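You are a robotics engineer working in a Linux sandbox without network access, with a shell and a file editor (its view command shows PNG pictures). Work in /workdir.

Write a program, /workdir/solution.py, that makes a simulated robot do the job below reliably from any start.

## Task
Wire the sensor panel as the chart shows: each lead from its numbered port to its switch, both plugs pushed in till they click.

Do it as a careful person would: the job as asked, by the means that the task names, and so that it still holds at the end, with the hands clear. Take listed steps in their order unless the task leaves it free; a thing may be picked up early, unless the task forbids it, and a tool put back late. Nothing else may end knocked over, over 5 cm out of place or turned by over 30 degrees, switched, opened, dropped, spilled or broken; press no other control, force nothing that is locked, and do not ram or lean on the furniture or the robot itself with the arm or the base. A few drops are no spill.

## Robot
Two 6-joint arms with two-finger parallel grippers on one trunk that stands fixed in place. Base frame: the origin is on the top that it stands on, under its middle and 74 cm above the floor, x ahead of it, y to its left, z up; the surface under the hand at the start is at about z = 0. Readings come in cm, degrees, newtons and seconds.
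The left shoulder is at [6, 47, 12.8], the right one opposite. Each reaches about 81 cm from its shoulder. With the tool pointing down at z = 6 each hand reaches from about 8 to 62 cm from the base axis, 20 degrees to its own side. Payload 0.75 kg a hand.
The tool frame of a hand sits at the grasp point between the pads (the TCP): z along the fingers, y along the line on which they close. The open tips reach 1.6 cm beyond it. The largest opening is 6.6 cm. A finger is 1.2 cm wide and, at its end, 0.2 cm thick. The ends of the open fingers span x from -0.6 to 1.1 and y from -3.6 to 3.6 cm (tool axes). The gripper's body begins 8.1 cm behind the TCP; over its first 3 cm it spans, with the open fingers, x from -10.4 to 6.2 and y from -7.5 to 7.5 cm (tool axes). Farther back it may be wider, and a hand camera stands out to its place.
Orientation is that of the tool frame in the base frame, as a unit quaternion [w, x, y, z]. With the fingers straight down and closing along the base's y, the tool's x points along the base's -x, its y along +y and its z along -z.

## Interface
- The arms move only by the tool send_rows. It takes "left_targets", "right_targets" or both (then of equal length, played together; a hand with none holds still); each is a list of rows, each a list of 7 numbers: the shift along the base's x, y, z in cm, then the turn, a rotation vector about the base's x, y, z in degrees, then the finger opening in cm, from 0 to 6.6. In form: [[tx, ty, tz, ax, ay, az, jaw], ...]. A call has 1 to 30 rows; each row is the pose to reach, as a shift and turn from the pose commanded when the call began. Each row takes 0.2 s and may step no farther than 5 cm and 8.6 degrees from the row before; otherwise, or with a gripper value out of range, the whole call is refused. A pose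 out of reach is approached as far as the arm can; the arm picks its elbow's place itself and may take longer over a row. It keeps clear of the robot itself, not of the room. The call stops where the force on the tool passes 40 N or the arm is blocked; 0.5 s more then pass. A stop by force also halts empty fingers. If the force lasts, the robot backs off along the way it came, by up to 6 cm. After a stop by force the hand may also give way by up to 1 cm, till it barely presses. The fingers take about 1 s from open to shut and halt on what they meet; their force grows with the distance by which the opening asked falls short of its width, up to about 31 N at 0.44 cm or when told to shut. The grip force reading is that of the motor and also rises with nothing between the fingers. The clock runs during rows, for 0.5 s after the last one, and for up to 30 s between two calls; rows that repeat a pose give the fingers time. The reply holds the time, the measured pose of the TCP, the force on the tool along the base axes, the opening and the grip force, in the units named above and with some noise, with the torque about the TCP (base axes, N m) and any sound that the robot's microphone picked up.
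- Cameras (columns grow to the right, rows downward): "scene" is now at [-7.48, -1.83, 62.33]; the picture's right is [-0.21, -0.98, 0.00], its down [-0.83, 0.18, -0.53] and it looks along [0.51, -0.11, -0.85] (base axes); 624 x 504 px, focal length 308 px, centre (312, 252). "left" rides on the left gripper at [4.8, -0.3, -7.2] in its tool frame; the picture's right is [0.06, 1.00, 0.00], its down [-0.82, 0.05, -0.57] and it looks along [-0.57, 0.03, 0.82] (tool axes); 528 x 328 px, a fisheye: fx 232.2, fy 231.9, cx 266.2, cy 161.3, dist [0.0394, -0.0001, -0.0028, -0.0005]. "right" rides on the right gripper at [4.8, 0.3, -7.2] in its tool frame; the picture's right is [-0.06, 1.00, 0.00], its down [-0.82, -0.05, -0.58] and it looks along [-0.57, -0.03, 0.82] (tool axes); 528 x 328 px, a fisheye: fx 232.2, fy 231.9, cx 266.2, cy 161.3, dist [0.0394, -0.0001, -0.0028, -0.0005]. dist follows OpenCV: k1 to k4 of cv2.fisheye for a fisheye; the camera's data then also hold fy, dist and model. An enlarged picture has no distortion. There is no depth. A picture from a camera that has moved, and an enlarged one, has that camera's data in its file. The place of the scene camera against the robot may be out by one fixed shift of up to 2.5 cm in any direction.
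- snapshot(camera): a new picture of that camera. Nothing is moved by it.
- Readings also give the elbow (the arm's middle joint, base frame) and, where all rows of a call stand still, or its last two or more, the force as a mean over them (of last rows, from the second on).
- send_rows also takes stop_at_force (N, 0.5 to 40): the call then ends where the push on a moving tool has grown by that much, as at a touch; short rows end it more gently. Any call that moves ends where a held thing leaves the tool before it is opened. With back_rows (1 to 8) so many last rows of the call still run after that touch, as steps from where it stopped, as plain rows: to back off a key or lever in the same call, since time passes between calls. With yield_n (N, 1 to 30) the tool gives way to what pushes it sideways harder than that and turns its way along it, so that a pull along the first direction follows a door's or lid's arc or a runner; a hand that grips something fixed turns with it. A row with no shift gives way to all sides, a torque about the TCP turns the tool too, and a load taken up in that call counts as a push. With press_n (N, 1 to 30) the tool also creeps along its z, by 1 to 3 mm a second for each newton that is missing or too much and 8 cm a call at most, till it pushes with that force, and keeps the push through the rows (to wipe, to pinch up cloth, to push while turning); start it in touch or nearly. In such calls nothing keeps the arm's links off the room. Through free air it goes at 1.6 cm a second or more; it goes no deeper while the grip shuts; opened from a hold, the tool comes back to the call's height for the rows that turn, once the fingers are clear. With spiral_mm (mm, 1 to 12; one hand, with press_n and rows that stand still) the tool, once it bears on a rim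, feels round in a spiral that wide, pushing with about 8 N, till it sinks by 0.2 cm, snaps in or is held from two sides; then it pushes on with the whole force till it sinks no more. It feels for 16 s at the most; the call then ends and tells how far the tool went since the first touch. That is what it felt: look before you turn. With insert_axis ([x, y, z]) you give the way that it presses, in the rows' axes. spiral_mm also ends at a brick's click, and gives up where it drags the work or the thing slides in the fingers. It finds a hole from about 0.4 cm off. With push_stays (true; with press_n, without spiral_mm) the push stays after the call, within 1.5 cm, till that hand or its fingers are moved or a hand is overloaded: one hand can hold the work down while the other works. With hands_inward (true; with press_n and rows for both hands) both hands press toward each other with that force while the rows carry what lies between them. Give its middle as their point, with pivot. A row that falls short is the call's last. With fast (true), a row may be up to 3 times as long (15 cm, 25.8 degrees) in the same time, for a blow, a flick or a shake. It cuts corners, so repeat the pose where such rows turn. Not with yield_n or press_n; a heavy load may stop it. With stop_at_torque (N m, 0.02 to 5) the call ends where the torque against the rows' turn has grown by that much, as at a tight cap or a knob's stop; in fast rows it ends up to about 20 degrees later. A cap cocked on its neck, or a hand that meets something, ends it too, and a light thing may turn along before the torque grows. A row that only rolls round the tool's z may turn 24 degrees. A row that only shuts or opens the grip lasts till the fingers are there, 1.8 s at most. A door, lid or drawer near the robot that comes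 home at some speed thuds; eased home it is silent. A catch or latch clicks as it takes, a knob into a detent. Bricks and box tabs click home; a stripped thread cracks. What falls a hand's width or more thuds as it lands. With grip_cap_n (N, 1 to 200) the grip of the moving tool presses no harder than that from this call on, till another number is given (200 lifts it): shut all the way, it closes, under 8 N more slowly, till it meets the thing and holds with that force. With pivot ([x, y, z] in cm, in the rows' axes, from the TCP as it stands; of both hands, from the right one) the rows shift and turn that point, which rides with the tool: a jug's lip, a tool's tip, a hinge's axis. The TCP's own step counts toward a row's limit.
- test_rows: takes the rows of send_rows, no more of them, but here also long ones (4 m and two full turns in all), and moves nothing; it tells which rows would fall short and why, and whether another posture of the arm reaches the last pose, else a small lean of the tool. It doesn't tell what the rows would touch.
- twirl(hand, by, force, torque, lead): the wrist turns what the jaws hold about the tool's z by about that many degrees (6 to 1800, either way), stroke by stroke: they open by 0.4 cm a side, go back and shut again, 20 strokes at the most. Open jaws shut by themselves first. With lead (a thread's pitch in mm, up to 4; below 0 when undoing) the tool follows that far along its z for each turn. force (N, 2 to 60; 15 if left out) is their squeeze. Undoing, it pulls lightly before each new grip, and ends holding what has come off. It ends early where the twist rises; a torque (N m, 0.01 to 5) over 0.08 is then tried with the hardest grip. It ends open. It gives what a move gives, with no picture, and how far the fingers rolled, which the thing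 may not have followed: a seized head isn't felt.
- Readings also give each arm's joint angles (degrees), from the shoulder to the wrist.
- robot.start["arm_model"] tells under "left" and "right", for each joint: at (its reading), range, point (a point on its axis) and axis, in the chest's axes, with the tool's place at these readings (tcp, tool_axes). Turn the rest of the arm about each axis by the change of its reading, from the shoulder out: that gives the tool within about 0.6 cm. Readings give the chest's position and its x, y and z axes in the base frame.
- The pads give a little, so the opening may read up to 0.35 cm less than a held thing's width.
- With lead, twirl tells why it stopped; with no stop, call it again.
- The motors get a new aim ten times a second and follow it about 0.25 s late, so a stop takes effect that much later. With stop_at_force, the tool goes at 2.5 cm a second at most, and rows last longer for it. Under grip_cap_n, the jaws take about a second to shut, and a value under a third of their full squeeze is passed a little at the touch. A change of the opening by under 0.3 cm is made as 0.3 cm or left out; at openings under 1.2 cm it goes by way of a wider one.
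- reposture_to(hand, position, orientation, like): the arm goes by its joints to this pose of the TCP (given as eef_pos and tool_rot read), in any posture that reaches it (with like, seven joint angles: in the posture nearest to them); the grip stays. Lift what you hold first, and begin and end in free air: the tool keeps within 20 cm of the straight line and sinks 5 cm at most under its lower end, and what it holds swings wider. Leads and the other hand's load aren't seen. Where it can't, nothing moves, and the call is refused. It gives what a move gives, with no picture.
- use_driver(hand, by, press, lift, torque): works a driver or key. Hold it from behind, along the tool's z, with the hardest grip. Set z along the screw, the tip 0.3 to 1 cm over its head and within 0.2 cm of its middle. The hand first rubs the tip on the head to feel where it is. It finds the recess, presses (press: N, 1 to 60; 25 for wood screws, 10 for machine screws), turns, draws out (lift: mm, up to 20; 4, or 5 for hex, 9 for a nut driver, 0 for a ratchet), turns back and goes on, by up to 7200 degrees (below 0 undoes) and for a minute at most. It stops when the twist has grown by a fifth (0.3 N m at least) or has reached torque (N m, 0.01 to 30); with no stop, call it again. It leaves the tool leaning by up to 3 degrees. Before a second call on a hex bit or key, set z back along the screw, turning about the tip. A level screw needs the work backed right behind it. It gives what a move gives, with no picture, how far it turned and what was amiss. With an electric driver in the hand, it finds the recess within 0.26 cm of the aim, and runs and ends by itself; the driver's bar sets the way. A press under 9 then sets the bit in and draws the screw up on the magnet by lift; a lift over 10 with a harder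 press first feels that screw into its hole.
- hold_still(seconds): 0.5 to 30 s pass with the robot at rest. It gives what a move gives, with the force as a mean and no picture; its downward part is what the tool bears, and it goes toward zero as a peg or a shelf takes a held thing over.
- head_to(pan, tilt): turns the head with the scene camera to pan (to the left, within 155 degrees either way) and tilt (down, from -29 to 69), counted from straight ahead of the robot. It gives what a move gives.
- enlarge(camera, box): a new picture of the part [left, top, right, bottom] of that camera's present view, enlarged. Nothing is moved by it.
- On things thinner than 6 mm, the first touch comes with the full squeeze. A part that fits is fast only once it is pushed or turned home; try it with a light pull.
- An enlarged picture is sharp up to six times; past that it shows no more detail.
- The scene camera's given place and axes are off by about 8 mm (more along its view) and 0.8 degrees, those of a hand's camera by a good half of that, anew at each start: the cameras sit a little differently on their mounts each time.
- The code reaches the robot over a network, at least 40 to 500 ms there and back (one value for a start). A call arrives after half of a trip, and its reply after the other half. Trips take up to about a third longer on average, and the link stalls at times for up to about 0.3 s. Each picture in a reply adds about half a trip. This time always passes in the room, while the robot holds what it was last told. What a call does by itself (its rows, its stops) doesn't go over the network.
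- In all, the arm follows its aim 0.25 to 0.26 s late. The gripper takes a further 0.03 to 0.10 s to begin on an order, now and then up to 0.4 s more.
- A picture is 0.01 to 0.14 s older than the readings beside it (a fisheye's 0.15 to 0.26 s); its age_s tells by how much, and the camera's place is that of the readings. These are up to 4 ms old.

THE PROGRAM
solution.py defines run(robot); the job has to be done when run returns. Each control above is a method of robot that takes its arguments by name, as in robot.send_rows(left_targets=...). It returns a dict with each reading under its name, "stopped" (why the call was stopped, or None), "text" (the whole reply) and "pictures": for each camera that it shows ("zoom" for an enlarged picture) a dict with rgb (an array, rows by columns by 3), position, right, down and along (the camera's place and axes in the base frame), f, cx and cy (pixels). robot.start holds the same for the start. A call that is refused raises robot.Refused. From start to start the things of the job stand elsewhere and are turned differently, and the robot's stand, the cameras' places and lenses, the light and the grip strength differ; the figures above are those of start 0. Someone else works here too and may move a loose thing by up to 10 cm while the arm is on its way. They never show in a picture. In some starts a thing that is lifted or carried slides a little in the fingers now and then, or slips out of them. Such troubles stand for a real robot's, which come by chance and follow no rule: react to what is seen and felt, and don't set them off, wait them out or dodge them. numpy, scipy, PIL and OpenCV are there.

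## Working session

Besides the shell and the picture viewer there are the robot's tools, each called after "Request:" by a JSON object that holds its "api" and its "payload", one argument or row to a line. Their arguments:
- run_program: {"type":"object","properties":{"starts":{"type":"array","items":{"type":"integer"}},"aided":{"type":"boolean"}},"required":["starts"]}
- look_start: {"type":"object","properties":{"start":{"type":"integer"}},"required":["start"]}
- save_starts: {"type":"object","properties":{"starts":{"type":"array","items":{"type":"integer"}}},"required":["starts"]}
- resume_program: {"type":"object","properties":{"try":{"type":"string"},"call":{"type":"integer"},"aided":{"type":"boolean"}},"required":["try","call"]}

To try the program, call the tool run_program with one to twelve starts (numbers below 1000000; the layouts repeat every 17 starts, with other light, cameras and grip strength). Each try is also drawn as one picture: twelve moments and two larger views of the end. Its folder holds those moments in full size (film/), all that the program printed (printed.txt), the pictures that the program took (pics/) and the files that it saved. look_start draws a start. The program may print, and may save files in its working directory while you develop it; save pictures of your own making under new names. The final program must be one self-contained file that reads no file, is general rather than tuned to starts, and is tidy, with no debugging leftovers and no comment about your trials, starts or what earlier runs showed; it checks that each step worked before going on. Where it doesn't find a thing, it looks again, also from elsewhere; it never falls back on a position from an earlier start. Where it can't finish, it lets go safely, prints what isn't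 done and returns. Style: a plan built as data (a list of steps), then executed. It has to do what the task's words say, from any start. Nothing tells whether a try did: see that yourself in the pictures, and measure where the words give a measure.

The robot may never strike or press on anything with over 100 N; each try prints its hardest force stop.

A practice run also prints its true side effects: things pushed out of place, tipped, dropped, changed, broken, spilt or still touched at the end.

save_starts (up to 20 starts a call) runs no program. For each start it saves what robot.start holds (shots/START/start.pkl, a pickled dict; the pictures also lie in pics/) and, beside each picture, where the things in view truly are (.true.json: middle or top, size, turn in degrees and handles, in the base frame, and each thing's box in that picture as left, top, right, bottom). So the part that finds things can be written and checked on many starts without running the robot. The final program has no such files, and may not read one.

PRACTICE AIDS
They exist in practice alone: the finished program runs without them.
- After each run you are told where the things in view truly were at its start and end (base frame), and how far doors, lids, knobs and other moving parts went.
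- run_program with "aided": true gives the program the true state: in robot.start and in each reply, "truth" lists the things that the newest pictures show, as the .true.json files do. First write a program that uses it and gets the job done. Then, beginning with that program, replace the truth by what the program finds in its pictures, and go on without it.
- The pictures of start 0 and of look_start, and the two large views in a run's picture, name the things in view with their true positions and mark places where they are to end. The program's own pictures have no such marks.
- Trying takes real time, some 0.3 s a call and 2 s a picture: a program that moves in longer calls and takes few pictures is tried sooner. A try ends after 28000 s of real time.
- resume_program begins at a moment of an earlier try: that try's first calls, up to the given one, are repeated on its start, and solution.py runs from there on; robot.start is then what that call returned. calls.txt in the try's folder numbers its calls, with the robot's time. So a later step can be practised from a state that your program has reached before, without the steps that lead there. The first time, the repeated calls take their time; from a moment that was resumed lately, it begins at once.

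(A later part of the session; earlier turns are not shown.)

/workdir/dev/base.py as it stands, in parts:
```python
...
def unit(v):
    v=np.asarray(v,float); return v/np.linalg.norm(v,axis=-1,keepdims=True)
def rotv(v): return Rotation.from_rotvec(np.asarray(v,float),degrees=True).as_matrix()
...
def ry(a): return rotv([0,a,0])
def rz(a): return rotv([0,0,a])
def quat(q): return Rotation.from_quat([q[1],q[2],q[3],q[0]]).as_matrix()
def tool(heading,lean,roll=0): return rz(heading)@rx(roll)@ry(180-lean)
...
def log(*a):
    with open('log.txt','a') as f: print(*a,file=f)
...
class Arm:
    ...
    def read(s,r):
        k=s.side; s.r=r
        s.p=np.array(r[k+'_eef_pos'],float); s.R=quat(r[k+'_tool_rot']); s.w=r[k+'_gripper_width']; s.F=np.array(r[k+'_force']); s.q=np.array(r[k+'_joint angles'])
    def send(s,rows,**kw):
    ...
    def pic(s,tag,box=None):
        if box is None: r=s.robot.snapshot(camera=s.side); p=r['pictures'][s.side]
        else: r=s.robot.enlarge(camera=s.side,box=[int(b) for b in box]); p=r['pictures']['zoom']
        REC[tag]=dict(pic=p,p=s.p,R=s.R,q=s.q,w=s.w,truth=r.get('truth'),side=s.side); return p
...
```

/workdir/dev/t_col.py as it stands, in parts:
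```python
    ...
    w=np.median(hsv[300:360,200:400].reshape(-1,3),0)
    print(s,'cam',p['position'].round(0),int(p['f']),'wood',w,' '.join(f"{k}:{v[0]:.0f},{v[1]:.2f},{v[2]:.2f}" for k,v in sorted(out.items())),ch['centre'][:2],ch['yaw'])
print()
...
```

```bash
cd /workdir; cat > dev/kin.py <<'E'
UPPER,FORE,HAND,KINK=30.594,30.0,19.97,11.31
def fk(side,q):
    s=-1 if side=='left' else 1
    Z=rz(s*q[0]); F=Z@ry(q[1]+q[2]); R=F@rz(s*q[3])@ry(q[4])@rz(s*q[5])
    return np.array([6,-47.*s,12.8])+UPPER*(Z@ry(q[1]+KINK))[:,2]+FORE*F[:,2]+HAND*R[:,2],R
def ik(side,p,R):
    s=-1 if side=='left' else 1
    w=p-HAND*R[:,2]-[6,-47.*s,12.8]; D=np.linalg.norm(w)
    if not 5<D<UPPER+FORE: return None
    az=np.degrees(np.arctan2(w[1],w[0])); el=np.degrees(np.arccos(w[2]/D))
    up=el-np.degrees(np.arccos((D*D+UPPER**2-FORE**2)/(2*D*UPPER)))
    fo=el+np.degrees(np.arccos((D*D+FORE**2-UPPER**2)/(2*D*FORE)))
    M=(rz(az)@ry(fo)).T@R
    a=np.degrees(np.arctan2(M[1,2],M[0,2])); b=np.degrees(np.arccos(M[2,2])); c=np.degrees(np.arctan2(M[2,1],-M[2,0]))
    return np.array([s*az,up-KINK,fo-up+KINK,s*a,b,s*c])
E
cat > dev/t_j.py <<'E'
import sys,re; sys.path.insert(0,'dev')
from base import *
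exec(open('dev/kin.py').read())
np.set_printoptions(precision=2,suppress=True,linewidth=200,sign=' ',floatmode='fixed')
for s in (0,1,5):
  d=pickle.load(open(f'shots/{s}/start.pkl','rb'))
  for k in ('left','right'):
    m=d['arm_model'][k]; q=np.delete(m['at'],2); p,R=fk(k,q); print(p-m['tcp']-[0,0,12.8],p-d[k+'_eef_pos'],ik(k,np.array(d[k+'_eef_pos']),quat(d[k+'_tool_rot']))-q)
d=pickle.load(open(f'shots/0/start.pkl','rb'))
prev=None
for l in open('runs/003_start0/log.txt'):
    if not l.startswith('ax'): continue
    p,e,er,F=[np.array(x.split(),float) for x in re.findall(r'\[(.*?)\]',l)]
    cR=tool(0,25); q=ik('left',p,rotv(er)@cR); qc=ik('left',p-e,cR)
    if prev is not None: print(l[:6],'dq',(q-prev)[:5],'u',(qc-q)[:5])
    prev=q
print(q)
E
python3 dev/t_j.py
```

```text
[ 0.04 -0.01  0.01] [ 0.05 -0.02  0.01] [-0.02 -0.13  0.16 -0.01 -0.09  0.06]
[ 0.04  0.00  0.01] [ 0.02 -0.01 -0.01] [ 0.01 -0.05  0.03  0.02 -0.01  0.01]
[ 0.02 -0.03  0.00] [ 0.03 -0.03  0.00] [ 0.05 -0.16  0.20 -0.09 -0.13  0.11]
[ 0.02  0.03 -0.01] [ 0.02  0.00  0.02] [ 0.07 -0.12  0.24 -0.13 -0.17  0.04]
[ 0.02 -0.03 -0.01] [ 0.03 -0.04 -0.01] [-0.00 -0.16  0.18 -0.02 -0.12  0.06]
[ 0.01  0.04 -0.03] [ 0.01  0.05 -0.01] [ 0.01 -0.24  0.38 -0.06 -0.21 -0.04]
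ax0  1 dq [-0.18  0.27 -0.52  0.08  0.15] u [-0.50  0.21 -0.74  0.80 -0.38]
ax0  1 dq [-0.32  0.19 -0.14  0.09 -0.04] u [-0.39  0.16 -0.86  0.75 -0.34]
ax0  1 dq [-0.21  0.17 -0.33  0.09 -0.07] u [-0.40  0.14 -0.78  0.71 -0.26]
ax0 -1 dq [ 0.01  0.07 -0.13  0.00  0.15] u [-0.19 -0.07 -0.39  0.66 -0.41]
ax0 -1 dq [ 0.06 -0.01  0.03  0.00 -0.04] u [-0.03 -0.21 -0.17  0.61 -0.37]
ax0 -1 dq [ 0.23 -0.01  0.17 -0.06 -0.04] u [-0.04 -0.34 -0.09  0.62 -0.33]
ax0 -1 dq [ 0.28 -0.04  0.17 -0.04 -0.08] u [-0.10 -0.44 -0.02  0.62 -0.25]
ax0 -1 dq [ 0.16  0.07  0.15 -0.01  0.15] u [-0.03 -0.65  0.07  0.58 -0.40]
ax0 -1 dq [ 0.25 -0.12  0.55  0.10 -0.24] u [-0.06 -0.66 -0.24  0.43 -0.16]
ax0 -1 dq [ 0.34  0.05  0.13 -0.23  0.19] u [-0.18 -0.85 -0.14  0.62 -0.35]
ax0 -1 dq [ 0.19 -0.00  0.04 -0.02  0.04] u [-0.15 -0.98  0.05  0.60 -0.38]
ax0  1 dq [-0.00 -0.06  0.20 -0.04 -0.13] u [-0.37 -0.79 -0.38  0.68 -0.26]
ax0  1 dq [-0.06  0.02 -0.03 -0.01  0.08] u [-0.54 -0.67 -0.59  0.73 -0.34]
ax0  1 dq [-0.25  0.03 -0.10  0.12  0.11] u [-0.51 -0.57 -0.72  0.66 -0.45]
ax0  1 dq [-0.29 -0.00 -0.22 -0.01 -0.08] u [-0.45 -0.42 -0.75  0.72 -0.38]
ax1  1 dq [-0.04  0.02 -0.05  0.01  0.01] u [-0.49 -0.77 -0.12  0.65 -0.64]
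ax1  1 dq [-0.03  0.04  0.40 -0.15 -0.26] u [-0.56 -1.14  0.05  0.74 -0.64]
ax1  1 dq [-0.21 -0.11  0.80  0.23 -0.40] u [-0.45 -1.36 -0.18  0.45 -0.49]
ax1  1 dq [-0.13 -0.23  0.41 -0.05 -0.17] u [-0.41 -1.45 -0.02  0.44 -0.57]
ax1 -1 dq [-0.00 -0.03  0.02  0.01  0.01] u [-0.31 -1.09 -0.60  0.49 -0.33]
ax1 -1 dq [ 0.06 -0.01 -0.35 -0.20  0.07] u [-0.27 -0.75 -0.82  0.75 -0.15]
ax1 -1 dq [ 0.01 -0.01 -0.40  0.03  0.21] u [-0.18 -0.41 -0.99  0.78 -0.11]
ax1 -1 dq [ 0.01 -0.00 -0.66  0.12  0.31] u [-0.10 -0.07 -0.90  0.71 -0.16]
ax1 -1 dq [ 0.07  0.05 -0.47  0.02  0.25] u [-0.07  0.22 -1.01  0.74 -0.16]
ax1 -1 dq [ 0.16  0.30 -0.57 -0.03  0.16] u [-0.14  0.25 -1.02  0.83 -0.06]
ax1 -1 dq [ 0.15  0.47 -0.94  0.11  0.48] u [-0.20  0.12 -0.67  0.77 -0.28]
ax1 -1 dq [ 0.01  0.14 -0.22  0.02  0.08] u [-0.12  0.32 -1.04  0.80 -0.09]
ax1  1 dq [ 0.01  0.05 -0.15  0.03  0.09] u [-0.22 -0.07 -0.30  0.72 -0.45]
ax1  1 dq [-0.01  0.03  0.22  0.03 -0.12] u [-0.30 -0.44  0.07  0.64 -0.58]
ax1  1 dq [-0.01  0.03  0.71 -0.02 -0.35] u [-0.38 -0.80 -0.05  0.60 -0.50]
ax1  1 dq [ 0.01  0.03  0.42 -0.06 -0.11] u [-0.49 -1.17  0.11  0.61 -0.64]
ax2  1 dq [-0.03 -0.06  0.20 -0.05 -0.04] u [-0.46 -1.26 -0.24  0.74 -0.33]
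ax2  1 dq [-0.01 -0.07  0.08 -0.01  0.03] u [-0.44 -1.34 -0.48  0.83 -0.09]
ax2  1 dq [-0.00 -0.12  0.06  0.00  0.10] u [-0.44 -1.37 -0.70  0.91  0.09]
ax2  1 dq [-0.05 -0.01 -0.20  0.22  0.51] u [-0.39 -1.50 -0.66  0.77 -0.15]
ax2 -1 dq [-0.07 -0.05  0.02  0.02 -0.05] u [-0.32 -1.31 -0.53  0.67 -0.37]
ax2 -1 dq [ 0.02 -0.02 -0.08  0.04  0.00] u [-0.34 -1.14 -0.29  0.55 -0.64]
ax2 -1 dq [ 0.02 -0.04  0.16 -0.18 -0.53] u [-0.36 -0.95 -0.30  0.64 -0.38]
ax2 -1 dq [ 0.04 -0.00  0.13 -0.13 -0.21] u [-0.40 -0.79 -0.29  0.69 -0.44]
ax2 -1 dq [-0.05  0.03 -0.08  0.16 -0.09] u [-0.34 -0.67 -0.06  0.46 -0.62]
ax2 -1 dq [-0.01  0.02 -0.01 -0.09 -0.17] u [-0.33 -0.53  0.09  0.46 -0.71]
ax2 -1 dq [ 0.03 -0.03  0.23 -0.12 -0.44] u [-0.36 -0.34  0.00  0.50 -0.54]
ax2 -1 dq [-0.01 -0.03  0.10 -0.09 -0.31] u [-0.35 -0.15  0.04  0.50 -0.49]
ax2  1 dq [-0.06 -0.06  0.22  0.06 -0.10] u [-0.29 -0.25 -0.32  0.52 -0.12]
ax2  1 dq [ 0.03  0.11 -0.17 -0.04  0.33] u [-0.32 -0.52 -0.29  0.64 -0.18]
ax2  1 dq [-0.03 -0.07  0.11 -0.05  0.14] u [-0.29 -0.60 -0.55  0.77 -0.05]
ax2  1 dq [ 0.01  0.01 -0.01  0.07  0.24] u [-0.30 -0.77 -0.69  0.78 -0.02]
[ 67.43  30.63  83.84 -27.61  59.65  79.94]
```

```bash
cd /workdir; cat > dev/vis.py <<'E'
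from scipy import ndimage
HUES={'orange':25,'yellow':51,'green':129,'blue':217,'purple':277}
class View:
    """A distortion-free picture with its camera; axes has the columns right, down, along."""
    def __init__(s,pic):
        s.rgb=pic['rgb']; s.f=float(pic['f']); s.c=np.array([pic['cx'],pic['cy']],float)-0.5
        s.pos=np.array(pic['position'],float)
        s.axes=Rotation.from_matrix(np.array([pic['right'],pic['down'],pic['along']],float).T).as_matrix()
        s.h,s.w=s.rgb.shape[:2]
        s.smooth=cv2.GaussianBlur(s.rgb.astype(np.float32),(0,0),0.8)
    def px(s,P):
        Q=(np.asarray(P)-s.pos)@s.axes
        return s.c+s.f*Q[...,:2]/np.maximum(Q[...,2:],0.1)
    def ray(s,uv):
        n=(np.asarray(uv,float)-s.c)/s.f
        return unit(np.concatenate([n,np.ones_like(n[...,:1])],-1)@s.axes.T)
    def hit(s,uv,point,normal=(0,0,1.)):
        r=s.ray(uv); return s.pos+r*(((np.asarray(point)-s.pos)@normal)/(r@normal))[...,None]
    def scale(s,P): return s.f/((np.asarray(P)-s.pos)@s.axes[:,2])
    def inside(s,uv,m=2): return (uv[...,0]>m)&(uv[...,0]<s.w-1-m)&(uv[...,1]>m)&(uv[...,1]<s.h-1-m)
def sample(img,uv):
    uv=np.asarray(uv,np.float32); flat=uv.reshape(-1,2); n=len(flat); pad=np.zeros((-n%512,2),np.float32)
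    m=np.concatenate([flat,pad]).reshape(-1,512,2)
    out=cv2.remap(img,m,None,cv2.INTER_LINEAR,borderMode=cv2.BORDER_REPLICATE)
    return out.reshape((-1,)+img.shape[2:])[:n].reshape(uv.shape[:-1]+img.shape[2:])
def hsv_of(view): return cv2.cvtColor(view.smooth/255,cv2.COLOR_RGB2HSV)
def colour_mask(view,hue):
    h,s,v=np.moveaxis(hsv_of(view),-1,0); dh=np.abs((h-hue+180)%360-180)
    if hue<40: m=(dh<11)&(s>0.57)
    elif hue<75: m=(dh<11)&(s>0.52)
    else: m=(dh<28)&(s>0.3)
    return m&(v>0.13)
def across(d):
    a=unit(np.cross([0,0,1.],d)); return a,np.cross(d,a)
BODY_R,BODY_L,COL_R,COL_L,PIN_R,PIN_L,CONE_L,CONE_R0,CONE_R1=0.7,2.6,0.75,1.0,0.35,1.2,1.0,0.47,0.32
def plug_points(cam,o,d,s,r,phi):
    """phi in degrees from the side that faces the camera; nan-free; |phi|=999 is the outline"""
    t=cam-o; u=t-(t@d)*d; rho=np.linalg.norm(u); u=u/rho; v=np.cross(d,u)
    ph=np.where(np.abs(phi)>900,np.sign(phi)*np.arccos(np.minimum(r/rho,1)),np.radians(phi))
    rad=np.cos(ph)[:,None]*u+np.sin(ph)[:,None]*v
    P=o+s[:,None]*d+r[:,None]*rad
    T=np.where((np.abs(phi)>900)[:,None],d,np.cross(d,rad))
    return P,T,rad
def edge_table(parts):
    rows=[]
    for name,s,r,phi in parts:
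        s,r,phi=np.broadcast_arrays(np.atleast_1d(s),r,phi); rows+=[(name,a,b,c) for a,b,c in zip(s,r,phi)]
    return np.array([x[0] for x in rows]),*(np.array([x[i] for x in rows],float) for i in (1,2,3))
def plug_edges():
    L=np.linspace
    return edge_table([('side',L(-BODY_L+.1,-.15,14),BODY_R,999),('side',L(-BODY_L+.1,-.15,14),BODY_R,-999),
      ('joint',0,BODY_R,L(-65,65,20)),('rim',-BODY_L,BODY_R,L(-65,65,20)),
      ('far',-BODY_L,BODY_R,L(100,125,5)),('far',-BODY_L,BODY_R,L(-125,-100,5)),
      ('cone',L(-BODY_L-.85,-BODY_L-.6,4),L(.345,.38,4),999),('cone',L(-BODY_L-.85,-BODY_L-.6,4),L(.345,.38,4),-999),
      ('collar',COL_L,COL_R,L(-65,65,16))])
def draw(view,pts,col=(255,0,255),im=None,k=2):
    if im is None: im=cv2.resize(view.rgb,None,fx=k,fy=k,interpolation=cv2.INTER_CUBIC)
    for p in np.reshape(pts,(-1,2)): cv2.circle(im,tuple(np.round(((p+.5)*k-.5)*8).astype(int).tolist()),10,col,-1,cv2.LINE_AA,3)
    return im
def save(n,im): cv2.imwrite(n,im[...,::-1])
def find_edges(view,uv,nrm,reach,img=None,sign=None):
    t=np.arange(-reach,reach+.01,.5); img=view.smooth if img is None else img
    tan=nrm[:,::-1]*[1,-1]
    prof=sum(sample(img,uv[:,None]+t[:,None]*nrm[:,None]+k*tan[:,None]) for k in (-1,0,1))/3
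    g=prof[:,2:]-prof[:,:-2]
    g=np.linalg.norm(g,axis=-1) if g.ndim==3 else g*sign
    i=np.clip(np.argmax(g*np.exp(-.5*(t[1:-1]/reach)**2),1),1,g.shape[1]-2); k=np.arange(len(uv))
    a,b,c=g[k,i-1],g[k,i],g[k,i+1]
    off=t[i+1]+.5*np.clip(.5*(a-c)/np.minimum(a-2*b+c,-1e-6),-1,1)
    return uv+off[:,None]*nrm,b
def normals(view,P,T):
    uv=view.px(P); t=unit(view.px(P+.01*T)-uv); return uv,t[:,::-1]*[1,-1]
def sdf(mask):
    m=mask.astype(np.uint8)
    a=cv2.distanceTransform(m,cv2.DIST_L2,5); b=cv2.distanceTransform(1-m,cv2.DIST_L2,5)
    return cv2.GaussianBlur(np.where(m>0,.5-a,b-.5).astype(np.float32),(0,0),.8)
def bilinear(img,uv): return ndimage.map_coordinates(img,[uv[:,1],uv[:,0]],order=1,mode='nearest')
def fit_plug(view,mask,o,d,prior_deg=6):
    name,s,r,phi=plug_edges(); D=sdf(mask); a,b=across(d); o0,d0=o,d
    pose=lambda x:(o0+x[:3],unit(d0+x[3]*a+x[4]*b))
    k=np.isin(name,['side','joint','far','cone']); x=np.zeros(5); sc=view.scale(o)
    def res(x):
        uv=view.px(plug_points(view.pos,*pose(x),s[k],r[k],phi[k])[0])
        return np.r_[bilinear(D,uv)*view.inside(uv),x[4]/np.radians(prior_deg)*2,x[:3]*.3]
    for f in (.3*sc,.08*sc,1.): x=least_squares(res,x,loss='cauchy',f_scale=max(f,1.),diff_step=None,x_scale=[1,1,1,.3,.3]).x
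    x1=x.copy()
    for reach in (4,2.5):
        P,T,_=plug_points(view.pos,*pose(x),s,r,phi); uv,n=normals(view,P,T); e,g=find_edges(view,uv,n,reach)
        w=np.clip(g/8,0,1)*view.inside(uv)
        def res2(x): return np.r_[w*np.sum((view.px(plug_points(view.pos,*pose(x),s,r,phi)[0])-e)*n,1),x[4]/np.radians(prior_deg)*.5]
        f=least_squares(res2,x,loss='cauchy',f_scale=.5); x=f.x
    view.dbg=(view.px(plug_points(view.pos,*pose(x),s,r,phi)[0]),e,name,f.fun[:-1],pose(x1))
    return *pose(x),np.mean((np.abs(f.fun[:-1])<1)&(w>.3))
RING_R,LAMP_H=0.8,3.6
def ring_candidates(view,px_per_cm):
    """dark holes inside a pale ring: (u,v,radius)"""
    pale=view.smooth.min(-1); grey=view.smooth.max(-1); out=[]
    for rel in (.35,.5,.65):
        k=int(px_per_cm*1.3)|1
        closed=cv2.morphologyEx(grey,cv2.MORPH_CLOSE,cv2.getStructuringElement(cv2.MORPH_ELLIPSE,(k,k)))
        cs,_=cv2.findContours((grey<rel*closed).astype(np.uint8),cv2.RETR_EXTERNAL,cv2.CHAIN_APPROX_NONE)
        for c in cs:
            if len(c)<10: continue
            (u,v),(a,b),ang=cv2.fitEllipse(c); A=cv2.contourArea(c)
            if not(.55<max(a,b)/px_per_cm/.8<1.5 and min(a,b)>.45*max(a,b) and abs(A/(np.pi*a*b/4)-1)<.08): continue
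            if all(np.hypot(u-p[0],v-p[1])>a/2 for p in out): out.append((u,v,max(a,b)/2))
    return out
def fit_ring(view,c,n,prior_deg=5,R=None):
    R=R or RING_R
    a,b=across(n); t=np.radians(np.arange(0,360,5.))[:,None]; x=np.zeros(5)
    def pts(x):
        m=unit(n+x[3]*a+x[4]*b); u,v=across(m)
        return c+x[:3]+R*(np.cos(t)*u+np.sin(t)*v),np.cos(t)*v-np.sin(t)*u,m
    sc=view.scale(c)
    for reach in (.2*sc,.08*sc,2.5):
        P,T,_=pts(x); uv,nn=normals(view,P,T); e,g=find_edges(view,uv,nn,max(reach,2.5)); w=np.clip(g/5,0,1)*view.inside(uv)
        f=least_squares(lambda x:np.r_[w*np.sum((view.px(pts(x)[0])-e)*nn,1),x[3:]/np.radians(prior_deg)*.3],x,loss='cauchy',f_scale=max(reach/6,.4)); x=f.x
    view.dbg=(view.px(pts(x)[0]),e,f.fun[:-2])
    return c+x[:3],pts(x)[2],np.mean((np.abs(f.fun[:-2])<.8)&(w>.3))
def ang(d): return np.round([np.degrees(np.arctan2(d[1],d[0])),np.degrees(np.arcsin(d[2]))],1)
E
cat > dev/all.py <<'E'
for _f in ('base','kin','vis'): exec(open(f'/workdir/dev/{_f}.py').read())
np.set_printoptions(precision=2,suppress=True,linewidth=200)
E
cat > dev/t_v.py <<'E'
exec(open('dev/all.py').read())
R=pickle.load(open('runs/003_start0/rec.pkl','rb'))
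ims=[]
for k in ('az','bz'):
    v=View(R[k]['pic']); m=colour_mask(v,217)
    dt=cv2.distanceTransform(np.pad(m,1).astype(np.uint8),cv2.DIST_L2,5)[1:-1,1:-1]; ys,xs=np.nonzero(dt>.9*dt.max())
    c=v.hit([xs.mean(),ys.mean()],[0,0,.7]); d=unit([np.cos(np.radians(85)),np.sin(np.radians(85)),0])
    o,d,q=fit_plug(v,m,c+1.3*d,d); print(k,'centre',o-.7*d,ang(d),q,v.dbg[4][0]-.7*d,ang(v.dbg[4][1]),'cam',v.pos, v.f)
    for n in sorted(set(v.dbg[2])): print('  ',n,v.dbg[3][v.dbg[2]==n].round(1))
    ims.append(draw(v,v.dbg[0])[:800,250:850] if k=='az' else draw(v,v.dbg[0])[100:900,130:780])
save('v/a.png',np.hstack(ims))
for k in ('cz','dz','ez','gz'):
    v=View(R[k]['pic']); sc=v.scale(v.hit(v.c,[41.5,0,0],[1,0,0]))
    for u,w,r in ring_candidates(v,sc):
        c=v.pos+v.ray([u,w])*v.f*.4/r
        c,n,q=fit_ring(v,c,np.array([1.,0,0]),30)
        g=colour_mask(v,125); lab,N=ndimage.label(g); best=None
        for i,cm in enumerate(ndimage.center_of_mass(g,lab,range(1,N+1))):
            P=v.hit(cm[::-1],c,n)-c
            if abs(P[1])<.6 and 2<P[2]<5: best=P
        print(k,c,ang(n),round(q,2),'hole',round(r/v.scale(c),3),'lamp',best,'rms',v.dbg[2].std().round(2))
E
python3 dev/t_v.py
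```

```text
az centre [19.85 22.66  0.63] [89.2 -3.5] 0.6176470588235294 [19.85 22.78  0.53] [89.2 -1.7] cam [19.96 14.97  9.45] 930.9
   collar [ 1.  -2.2 -2.2 -1.3 -2.2 -1.8 -2.2 -1.2 -1.9 -0.3 -2.2 -2.2 -2.2  0.   0.8 -1.2]
   cone [-0.  0.  0. -0.  0.  0.  0.  0.]
   far [ 0.  0.  0. -0.  0. -0. -0.  0.  0. -0.]
   joint [ 0.  -0.1 -0.1 -0.1  0.3  0.3  0.2  1.9  1.9  0.3  1.9  0.4  0.2  0.1  0.1  0.1 -0.1  0.  -0.1 -0.1]
   rim [ 2.   1.1  0.4  0.3  0.  -0.3 -0.2 -0.2 -0.4 -0.1 -0.1 -0.4 -0.2 -0.2 -0.1  0.2  0.3  0.7  1.3  2.2]
   side [-1.  -0.2 -0.4 -0.1 -0.   0.1  0.1  0.1  0.3  0.2  0.4  0.3  0.5  0.1  0.7  0.3  0.1  0.5 -0.  -0.  -0.1 -0.3 -0.  -0.4 -0.3 -0.2 -0.3 -0.4]
bz centre [19.56 22.8   1.44] [89.3 -0.1] 0.7156862745098039 [19.55 22.81  1.37] [89.3 -0.1] cam [20.16 23.09 14.39] 637.0
   collar [ 0.2  0.4  0.2 -0.8 -2.  -2.  -2.  -1.8 -2.  -1.2  0.   0.2  0.4  0.2  0.3  0.5]
   cone [-0.3 -0.1 -0.1  0.1  0.4  0.5  0.1 -0. ]
   far [-0.   0.8  1.4  0.7 -0.3  0.   0.8  1.7  1.4  0.3]
   joint [ 0.4  0.3  0.3  0.1 -0.2 -0.2 -2.1 -0.1 -0.2 -2.1 -0.2 -0.2 -0.2  0.  -0.   0.3  0.2  0.   0.1  0.3]
   rim [-0.2 -0.2 -0.4 -1.9  0.  -0.5 -0.1 -0.2  0.  -0.2  0.  -0.3  0.2  0.   0.4  0.5 -0.7  0.4  0.5 -1. ]
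   side [-1.5  0.5  0.2  0.4  0.2  0.2  0.3  0.2  0.3  0.   0.4  0.1  0.3  0.2  1.6 -0.2 -0.4 -0.1 -0.3 -0.3 -0.1 -0.3 -0.2 -0.2 -0.4 -0.1 -0.3 -0.3]
cz [40.07  6.04  6.13] [ 0.5 21.7] 0.72 hole 0.389 lamp None rms 0.75
cz [35.62 14.1   6.07] [ 0.4 -2.3] 1.0 hole 0.341 lamp [0.14 0.02 3.51] rms 0.08
cz [35.65  7.43  6.15] [ -6.  -64.6] 1.0 hole 0.322 lamp None rms 0.04
dz [41.46  7.21  5.45] [11.2 18.8] 0.75 hole 0.403 lamp None rms 0.73
dz [35.73 -1.43  6.12] [ 0.  -3.6] 1.0 hole 0.333 lamp [0.22 0.02 3.46] rms 0.1
dz [35.62 -7.08  6.22] [ 0.  -2.6] 1.0 hole 0.346 lamp [0.16 0.01 3.46] rms 0.06
dz [35.62 -4.26  6.21] [ 0.1 -2.6] 1.0 hole 0.348 lamp [0.15 0.02 3.47] rms 0.05
dz [ 96.92 -12.27 -16.15] [ 0.8 -3.5] 1.0 hole 0.76 lamp None rms 0.06
dz [ 89.62 -24.12 -12.97] [6.3 8.1] 1.0 hole 0.731 lamp None rms 0.2
ez [36.81 -1.1   5.35] [ 0.4 -3.2] 1.0 hole 0.358 lamp [0.19 0.02 3.51] rms 0.08
ez [36.77 -3.94  5.4 ] [ 0.4 -2.4] 0.69 hole 0.372 lamp None rms 0.06
ez [48.84 -1.71  7.21] [-13.    4.1] 0.0 hole 0.359 lamp None rms 0.12
gz [36.65 15.3   5.25] [ 0.8 -1.9] 1.0 hole 0.347 lamp [0.11 0.03 3.51] rms 0.05
```

View /workdir/v/a.png

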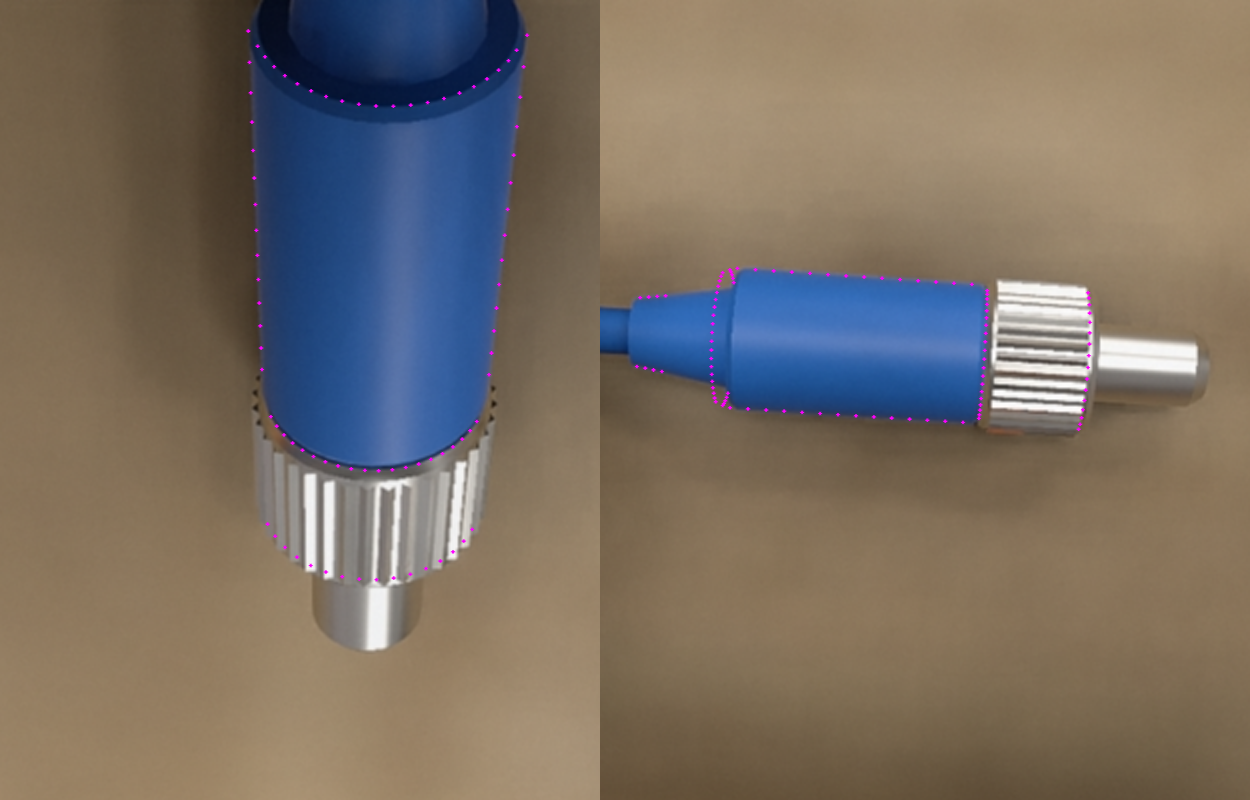

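```bash
cd /workdir; cat > dev/t_p.py <<'E'
exec(open('dev/all.py').read())
R=pickle.load(open('runs/003_start0/rec.pkl','rb'))
v=View(R['bz']['pic']); d=unit([np.cos(np.radians(89.3)),np.sin(np.radians(89.3)),0]); o=np.array([19.56,22.8,1.44])+.7*d
o=v.hit(v.px(o),[0,0,0.85]); a,b=across(d)
S,T=np.meshgrid(np.arange(-4.2,2.6,.005),np.arange(-1,1,.005))
im=sample(v.rgb,v.px(o+S[...,None]*d+T[...,None]*a)).copy()
for x in np.arange(-4,2.6,.2):
    u=int(round((x+4.2)/.005)); big=abs(x-round(x))<.01; cv2.line(im,(u,0),(u,40 if big else 20),(255,0,255),1)
    if big: cv2.putText(im,str(round(x)),(u+3,50),0,.5,(255,0,255))
for y in np.arange(-1,1,.1): cv2.line(im,(0,int(round((y+1)/.005))),(15,int(round((y+1)/.005))),(255,0,255),1)
f=View(R['f0z']['pic']); 
out=np.zeros((400+400,1360,3),np.uint8); out[:400]=im[:400,:1360]
g=np.clip(f.rgb.astype(float)**.6*9,0,255).astype(np.uint8)
out[400:,:1056]=cv2.resize(g[190:390],None,fx=2,fy=2,interpolation=cv2.INTER_CUBIC)
save('v/a.png',out)
print(f.f,f.c,(f.pos-R['f0z']['p'])@R['f0z']['R'],R['f0z']['R'].T@f.axes)
for s in range(6):
    d=pickle.load(open(f'shots/{s}/start.pkl','rb'))
    for k in ('left','right'):
        p=d['pictures'][k]; Rr=quat(d[k+'_tool_rot']); print(s,k,(p['position']-d[k+'_eef_pos'])@Rr,p['right']@Rr,p['along']@Rr,p['f'],p['cx'],p['cy'],p['dist'],d[k+'_gripper_width'])
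E
python3 dev/t_p.py
```

```text
463.3 [266.6 348.7] [ 4.75 -0.43 -7.11] [[ 0.06 -0.82 -0.57]
 [ 1.    0.05  0.03]
 [ 0.   -0.57  0.82]]
0 left [ 4.75 -0.41 -7.11] [0.06 1.   0.  ] [-0.57  0.03  0.82] 232.2 266.2 161.3 [ 0.04 -0.   -0.   -0.  ] 6.6
0 right [ 4.88  0.23 -7.06] [-0.06  1.    0.  ] [-0.57 -0.04  0.82] 232.2 266.2 161.3 [ 0.04 -0.   -0.   -0.  ] 6.6
1 left [ 4.7  -0.16 -7.11] [ 0.06  1.   -0.  ] [-0.57  0.04  0.82] 232.2 266.2 161.3 [ 0.04 -0.   -0.   -0.  ] 6.6
1 right [ 4.61  0.31 -7.11] [-0.06  1.   -0.  ] [-0.57 -0.03  0.82] 232.2 266.2 161.3 [ 0.04 -0.   -0.   -0.  ] 6.6
2 left [ 4.64 -0.3  -7.08] [ 0.06  1.   -0.  ] [-0.57  0.03  0.82] 232.2 266.2 161.3 [ 0.04 -0.   -0.   -0.  ] 6.59
2 right [ 4.66  0.18 -7.06] [-0.06  1.    0.  ] [-0.57 -0.04  0.82] 232.2 266.2 161.3 [ 0.04 -0.   -0.   -0.  ] 6.59
3 left [ 4.84 -0.33 -7.11] [ 0.06  1.   -0.  ] [-0.57  0.04  0.82] 232.2 266.2 161.3 [ 0.04 -0.   -0.   -0.  ] 6.59
3 right [ 4.86  0.36 -7.06] [-0.06  1.   -0.  ] [-0.57 -0.03  0.82] 232.2 266.2 161.3 [ 0.04 -0.   -0.   -0.  ] 6.59
4 left [ 4.81 -0.42 -7.1 ] [0.06 1.   0.  ] [-0.57  0.03  0.82] 232.2 266.2 161.3 [ 0.04 -0.   -0.   -0.  ] 6.61
4 right [ 4.88  0.27 -7.04] [-0.06  1.    0.  ] [-0.58 -0.03  0.82] 232.2 266.2 161.3 [ 0.04 -0.   -0.   -0.  ] 6.61
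5 left [ 4.78 -0.4  -7.11] [ 0.06  1.   -0.  ] [-0.57  0.04  0.82] 232.2 266.2 161.3 [ 0.04 -0.   -0.   -0.  ] 6.59
5 right [ 4.85  0.26 -7.08] [-0.06  1.    0.  ] [-0.57 -0.04  0.82] 232.2 266.2 161.3 [ 0.04 -0.   -0.   -0.  ] 6.59
```

View /workdir/v/a.png

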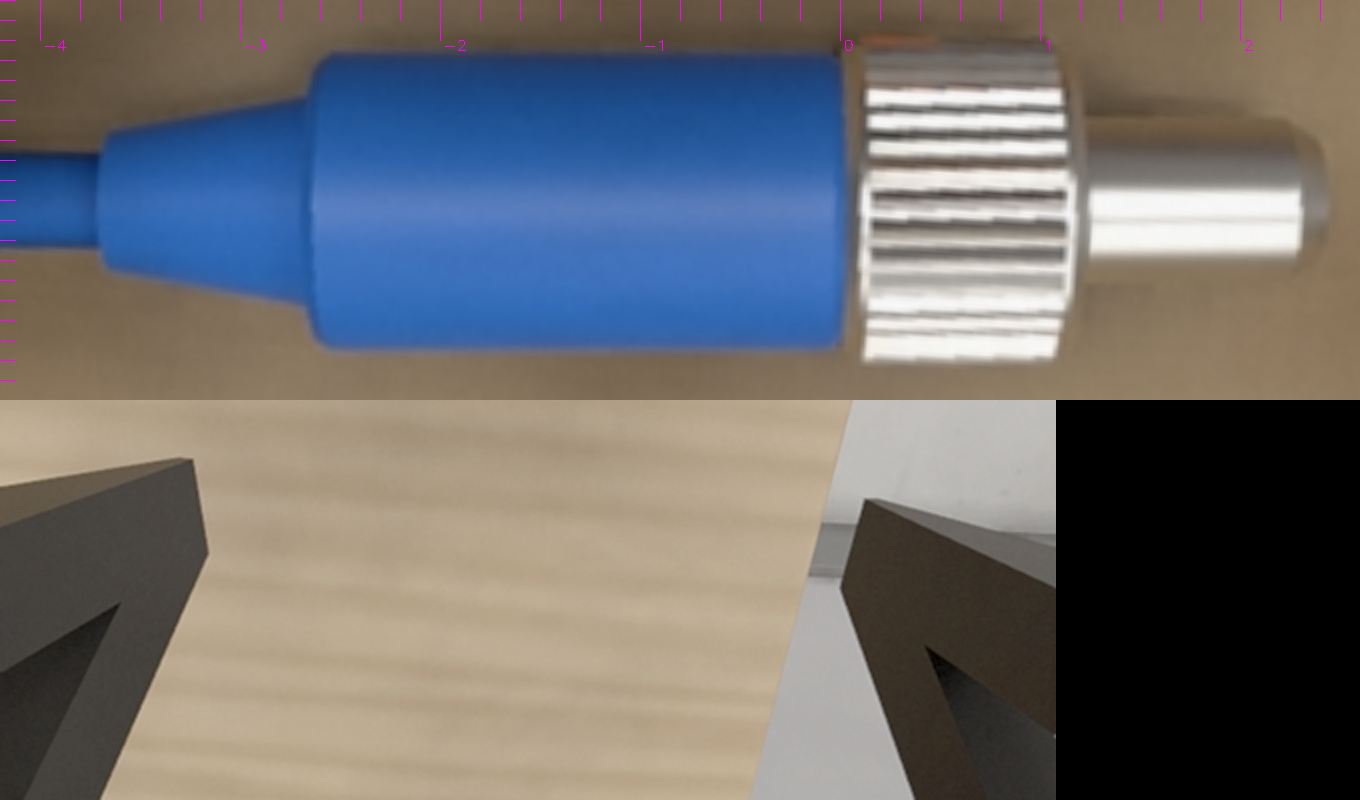

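```bash
cd /workdir; python3 - <<'E'
import re
s=open('dev/vis.py').read()
s=s.replace("=0.7,2.6,0.75,1.0,0.35,1.2,1.0,0.47,0.32","=0.7,2.5,0.76,1.1,0.38,1.2,1.0,0.5,0.33")
a=s.index("    return edge_table([('side'"); b=s.index("def draw(")
s=s[:a]+'''    return edge_table([('side',L(-BODY_L+.2,-.15,14),BODY_R,999),('side',L(-BODY_L+.2,-.15,14),BODY_R,-999),
      ('joint',-.02,BODY_R-.01,L(-65,65,20)),('rim',-BODY_L,BODY_R-.1,L(-65,65,20)),
      ('far',-BODY_L+.03,BODY_R-.03,L(100,120,4)),('far',-BODY_L+.03,BODY_R-.03,L(-120,-100,4)),
      ('cone',L(-BODY_L-.85,-BODY_L-.6,4),L(.355,.4,4),999),('cone',L(-BODY_L-.85,-BODY_L-.6,4),L(.355,.4,4),-999),
      ('collar',COL_L-.05,COL_R,L(-65,65,16))])
'''+s[b:]
s=s.replace("RING_R,LAMP_H=0.8,3.6","RING_R,LAMP_H=1.02,4.45")
s=s.replace("    def __init__(s,pic):","    def __init__(s,pic,shift=0):").replace("s.pos=np.array(pic['position'],float)","s.pos=np.array(pic['position'],float)+shift")
s+='''
def fit_fingers(view,p,R,width):
    """shift of the camera in tool axes that puts the fingers' edges where the picture has them"""
    t=np.linspace(.15,.85,8)[:,None]; k=np.linspace(.08,1,14)[:,None]
    A,B,C=np.array([1.1,0,1.6]),np.array([.1,0,1.6]),np.array([FX,0,-.4])
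    one=np.r_[A+t*(B-A),B+k*(C-B)]; tan=np.r_[t*0+unit(B-A),k*0+unit(C-B)]
    y=np.array([0,width/2,0]); P=np.r_[one+y,one-y]; T=np.r_[tan,tan]
    grey=view.smooth.max(-1); lo,hi=np.percentile(grey,[4,70]); D=sdf(grey<lo+.45*(hi-lo))
    at=lambda x:p+(P-x)@R.T
    x=np.zeros(3)
    for f in (20,5,1): x=least_squares(lambda x:np.r_[bilinear(D,view.px(at(x))),x],x,loss='cauchy',f_scale=f).x
    uv,n=normals(view,at(x),T@R.T); e,g=find_edges(view,uv,n,3)
    f=least_squares(lambda x:np.sum((view.px(at(x))-e)*n,1),x,loss='cauchy',f_scale=.5)
    view.dbg=(view.px(at(f.x)),f.fun)
    return f.x,np.mean(np.abs(f.fun)<1)
FX=-.7
'''
open('dev/vis.py','w').write(s)
E
cat > dev/t_f.py <<'E'
exec(open('dev/all.py').read())
R=pickle.load(open('runs/003_start0/rec.pkl','rb'))
r=R['f0z']; v=View(r['pic'])
for FX in (-.5,-.6,-.7,-.8,-.9):
    x,q=fit_fingers(v,r['p'],r['R'],6.6); print(FX,x,q,v.dbg[1].std())
def undist(p,f=460):
    K=np.array([[p['f'],0,p['cx']-.5],[0,p['fy'],p['cy']-.5],[0,0,1]]); N=np.array([[f,0,263.5],[0,f,303.5],[0,0,1]])
    im=cv2.fisheye.undistortImage(p['rgb'],K,np.array(p['dist']),Knew=N,new_size=(528,528))
    return dict(p,rgb=im,f=f,cx=264,cy=304)
FX=-.7;X=[]
for s in range(17):
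    d=pickle.load(open(f'shots/{s}/start.pkl','rb'))
    for k in ('left','right'):
        v=View(undist(d['pictures'][k])); x,q=fit_fingers(v,np.array(d[k+'_eef_pos']),quat(d[k+'_tool_rot']),6.6)
        if q>.6: X.append(x)
print(len(X),np.mean(X,0),np.std(X,0),np.abs(X).max(0))
for k in ('az','bz'):
    v=View(R[k]['pic']); m=colour_mask(v,217)
    dt=cv2.distanceTransform(np.pad(m,1).astype(np.uint8),cv2.DIST_L2,5)[1:-1,1:-1]; ys,xs=np.nonzero(dt>.9*dt.max())
    c=v.hit([xs.mean(),ys.mean()],[0,0,.7]); d=unit([np.cos(np.radians(85)),np.sin(np.radians(85)),0])
    o,d,q=fit_plug(v,m,c+1.3*d,d); print(k,'centre',o-.6*d,ang(d),q,v.dbg[4][0]-.6*d,ang(v.dbg[4][1]))
    for n in sorted(set(v.dbg[2])): print('  ',n,v.dbg[3][v.dbg[2]==n].round(1))
E
python3 dev/t_f.py
```

```text
-0.5 [-0.48  0.26 -0.1 ] 0.5681818181818182 1.3334526691708648
-0.6 [-0.58  0.26 -0.1 ] 0.5681818181818182 1.9402609340028802
-0.7 [-0.65  0.26 -0.1 ] 0.5909090909090909 2.138250940640978
-0.8 [-0.67  0.26 -0.1 ] 0.5454545454545454 1.9529006467371357
-0.9 [-0.62  0.26 -0.1 ] 0.5227272727272727 1.5819742425237344
12 [ 0.13 -0.04 -0.27] [0.45 0.21 0.57] [0.75 0.58 1.41]
az centre [19.85 22.75  0.63] [89.2 -3.2] 0.68 [19.85 22.87  0.57] [89.2 -0.1]
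   collar [ 1.3 -0.2 -0.6 -0.1  0.1 -0.6 -0.2 -1.1  1.  -0.1 -0.1  0.2  1.  -0.5  1.5 -0.4]
   cone [ 0.  0. -0.  0.  0.  0.  0. -0.]
   far [ 0.8 -0.  -0.  -0.  -0.  -0.  -0.   0.2]
   joint [-0.9 -1.6  0.3 -1.8 -1.7 -1.7  0.4  0.6  0.5  0.4  0.2  0.3  0.2  0.2  0.   0.2 -1.8 -1.7 -1.6 -1.6]
   rim [ 0.1 -0.1 -0.  -0.1 -0.1 -0.1 -0.1 -0.   0.   0.1  0.1  0.  -0.  -0.1 -0.1 -0.1 -0.1 -0.1 -0.1  0.4]
   side [-0.3 -0.3 -0.2  0.1  0.1 -0.1  0.1  0.1  0.1  0.2  0.5  0.3  0.5  0.2  0.2  0.1  0.   0.  -0.   0.2 -0.  -0.1 -0.3 -0.1 -0.1 -0.2 -0.2 -0.3]
bz centre [19.56 22.85  1.28] [ 89.6 -11.8] 0.67 [19.56 22.89  1.49] [89.6 -5.3]
   collar [-1.1 -0.   0.5  0.2  0.2  0.5 -2.2  1.2  1.  -1.7  1.8  1.8  1.5  1.1  0.4 -0.3]
   cone [-0.9 -0.9 -1.  -1.   1.7  1.6  1.6  1.4]
   far [ 1.1  0.8 -0.  -0.2 -0.3  0.2  0.5  1.3]
   joint [-1.2 -0.7 -0.1  0.5 -2.2 -2.2 -1.3 -1.2 -1.1 -1.1 -1.1 -1.9  1.8  1.8  1.3  1.   0.4 -0.2 -0.7 -1.6]
   rim [ 0.2  0.8  1.1 -0.9 -0.7 -0.2 -0.1  0.4  0.4  0.5  0.2  0.1 -0.3 -0.4 -0.8 -0.9 -0.9  0.9  0.8  0.1]
   side [ 0.1 -0.2  0.1  0.2  0.2  0.1  0.3  0.1  0.4  0.1  0.4  0.2  0.4  0.4  0.2  0.1  0.3 -0.1 -0.2 -0.4 -0.5 -0.4 -0.7 -0.8 -1.1 -0.9 -1.2 -1.2]
```

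```bash
cd /workdir; cat > dev/t_f2.py <<'E'
exec(open('dev/all.py').read())
R=pickle.load(open('runs/003_start0/rec.pkl','rb'))
r=R['f0z']; v=View(r['pic']); g=v.smooth.max(-1)
def edge(row,u0,u1):
    p=g[row,min(u0,u1):max(u0,u1)]; d=np.abs(np.gradient(p)); i=np.argmax(d); w=d[i-2:i+3]**2
    return min(u0,u1)+(np.arange(i-2,i+3)*w).sum()/w.sum()
for dy in (.26,.3):
  print(dy)
  v=View(r['pic'],r['R']@[-.4,dy,-.07])
  for rowL in (225,240,255,262,272,290,320,350,380,410):
    uL=edge(rowL,*( (90,115) if rowL<270 else (int(104-(rowL-266)*.44)-14,int(104-(rowL-266)*.44)+14)))
    rowR=rowL+19
    uR=edge(rowR,*( (410,440) if rowL<270 else (int(420+(rowR-284)*.35)-14,int(420+(rowR-284)*.35)+14)))
    a=(v.hit([uL,rowL],r['p']-3.3*r['R'][:,1],r['R'][:,1])-r['p'])@r['R']; b=(v.hit([uR,rowR],r['p']+3.3*r['R'][:,1],r['R'][:,1])-r['p'])@r['R']
    print(a,b)
E
python3 dev/t_f2.py
```

```text
0.26
[ 0.94 -3.3   1.62] [0.94 3.3  1.62]
[ 0.63 -3.3   1.63] [0.62 3.3  1.63]
[ 0.31 -3.3   1.64] [0.28 3.3  1.63]
[ 0.15 -3.3   1.64] [0.12 3.3  1.63]
[ 0.02 -3.3   1.45] [0.01 3.3  1.39]
[-0.09 -3.3   0.87] [-0.09  3.3   0.83]
[-0.24 -3.3   0.01] [-0.25  3.3  -0.01]
[-0.38 -3.3  -0.74] [-0.39  3.3  -0.75]
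[-0.5 -3.3 -1.4] [-0.51  3.3  -1.4 ]
[-0.61 -3.3  -1.99] [-0.62  3.3  -1.98]
0.3
[ 0.9  -3.3   1.73] [0.98 3.3  1.52]
[ 0.58 -3.3   1.74] [0.66 3.3  1.53]
[ 0.25 -3.3   1.75] [0.33 3.3  1.53]
[ 0.1  -3.3   1.76] [0.17 3.3  1.53]
[-0.04 -3.3   1.56] [0.06 3.3  1.29]
[-0.14 -3.3   0.97] [-0.04  3.3   0.73]
[-0.3 -3.3  0.1] [-0.2  3.3 -0.1]
[-0.44 -3.3  -0.66] [-0.34  3.3  -0.82]
[-0.57 -3.3  -1.33] [-0.46  3.3  -1.46]
[-0.68 -3.3  -1.92] [-0.56  3.3  -2.04]
```

```bash
cd /workdir; sed -i 's/np.array(\[.1,0,1.6\]),np.array(\[FX,0,-.4\])/np.array([.08,0,1.6]),np.array([-.29,0,-.4])/; /^FX=/d' dev/vis.py; sed -i 's/for FX in (-.5,-.6,-.7,-.8,-.9)/for FX in (0,)/; s/if q>.6: X.append(x)/X+=[x] if q>.8 else []; print(s,k,x,round(q,2),end=" | ")/; /^for k in (.az/,$d' dev/t_f.py; python3 dev/t_f.py
```

```text
0 [-0.37  0.26 -0.1 ] 1.0 0.07482842726448495
0 left [-0.39  0.23 -0.1 ] 1.0 | 0 right [-1.09 -0.71  1.69] 0.5 | 1 left [ 0.83  0.21 -0.82] 0.98 | 1 right [ 0.16 -0.46  0.42] 0.82 | 2 left [0.2  0.22 0.22] 0.82 | 2 right [ 0.85  0.15 -0.64] 0.98 | 3 left [ 0.58  0.04 -0.45] 0.93 | 3 right [ 0.2  -0.39 -0.21] 0.77 | 4 left [ 0.39  0.39 -0.32] 0.82 | 4 right [ 0.08 -0.26  0.31] 1.0 | 5 left [ 0.65 -0.18 -0.18] 0.95 | 5 right [-0.07  0.16 -0.23] 0.93 | 6 left [-0.41 -0.05 -0.24] 1.0 | 6 right [ 0.32 -0.66 -0.83] 0.77 | 7 left [-0.62  0.06  0.65] 0.8 | 7 right [-0.14  0.03  0.52] 0.98 | 8 left [ 0.49 -0.14 -0.01] 0.86 | 8 right [ 0.65  0.36 -0.94] 0.95 | 9 left [ 0.73 -0.23 -0.99] 0.98 | 9 right [ 0.5   0.49 -0.12] 0.86 | 10 left [ 0.13 -0.33  0.1 ] 0.91 | 10 right [0.38 0.15 0.08] 0.8 | 11 left [ 0.5   0.06 -0.35] 0.77 | 11 right [ 0.34 -0.09 -0.06] 0.98 | 12 left [ 0.52  0.3  -0.22] 0.84 | 12 right [-0.24  0.44 -0.45] 0.61 | 13 left [0.64 0.05 0.17] 0.73 | 13 right [ 0.43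  0.27 -0.57] 0.7 | 14 left [ 1.07  0.14 -1.51] 0.7 | 14 right [ 0.28 -0.04  0.23] 0.95 | 15 left [ 0.86  0.04 -1.41] 0.91 | 15 right [ 1.08 -0.25 -1.06] 0.91 | 16 left [ 0.57  0.05 -0.07] 0.86 | 16 right [-0.05  0.15  0.18] 0.77 | 23 [ 0.39  0.03 -0.26] [0.39 0.24 0.5 ] [1.08 0.49 1.41]
```

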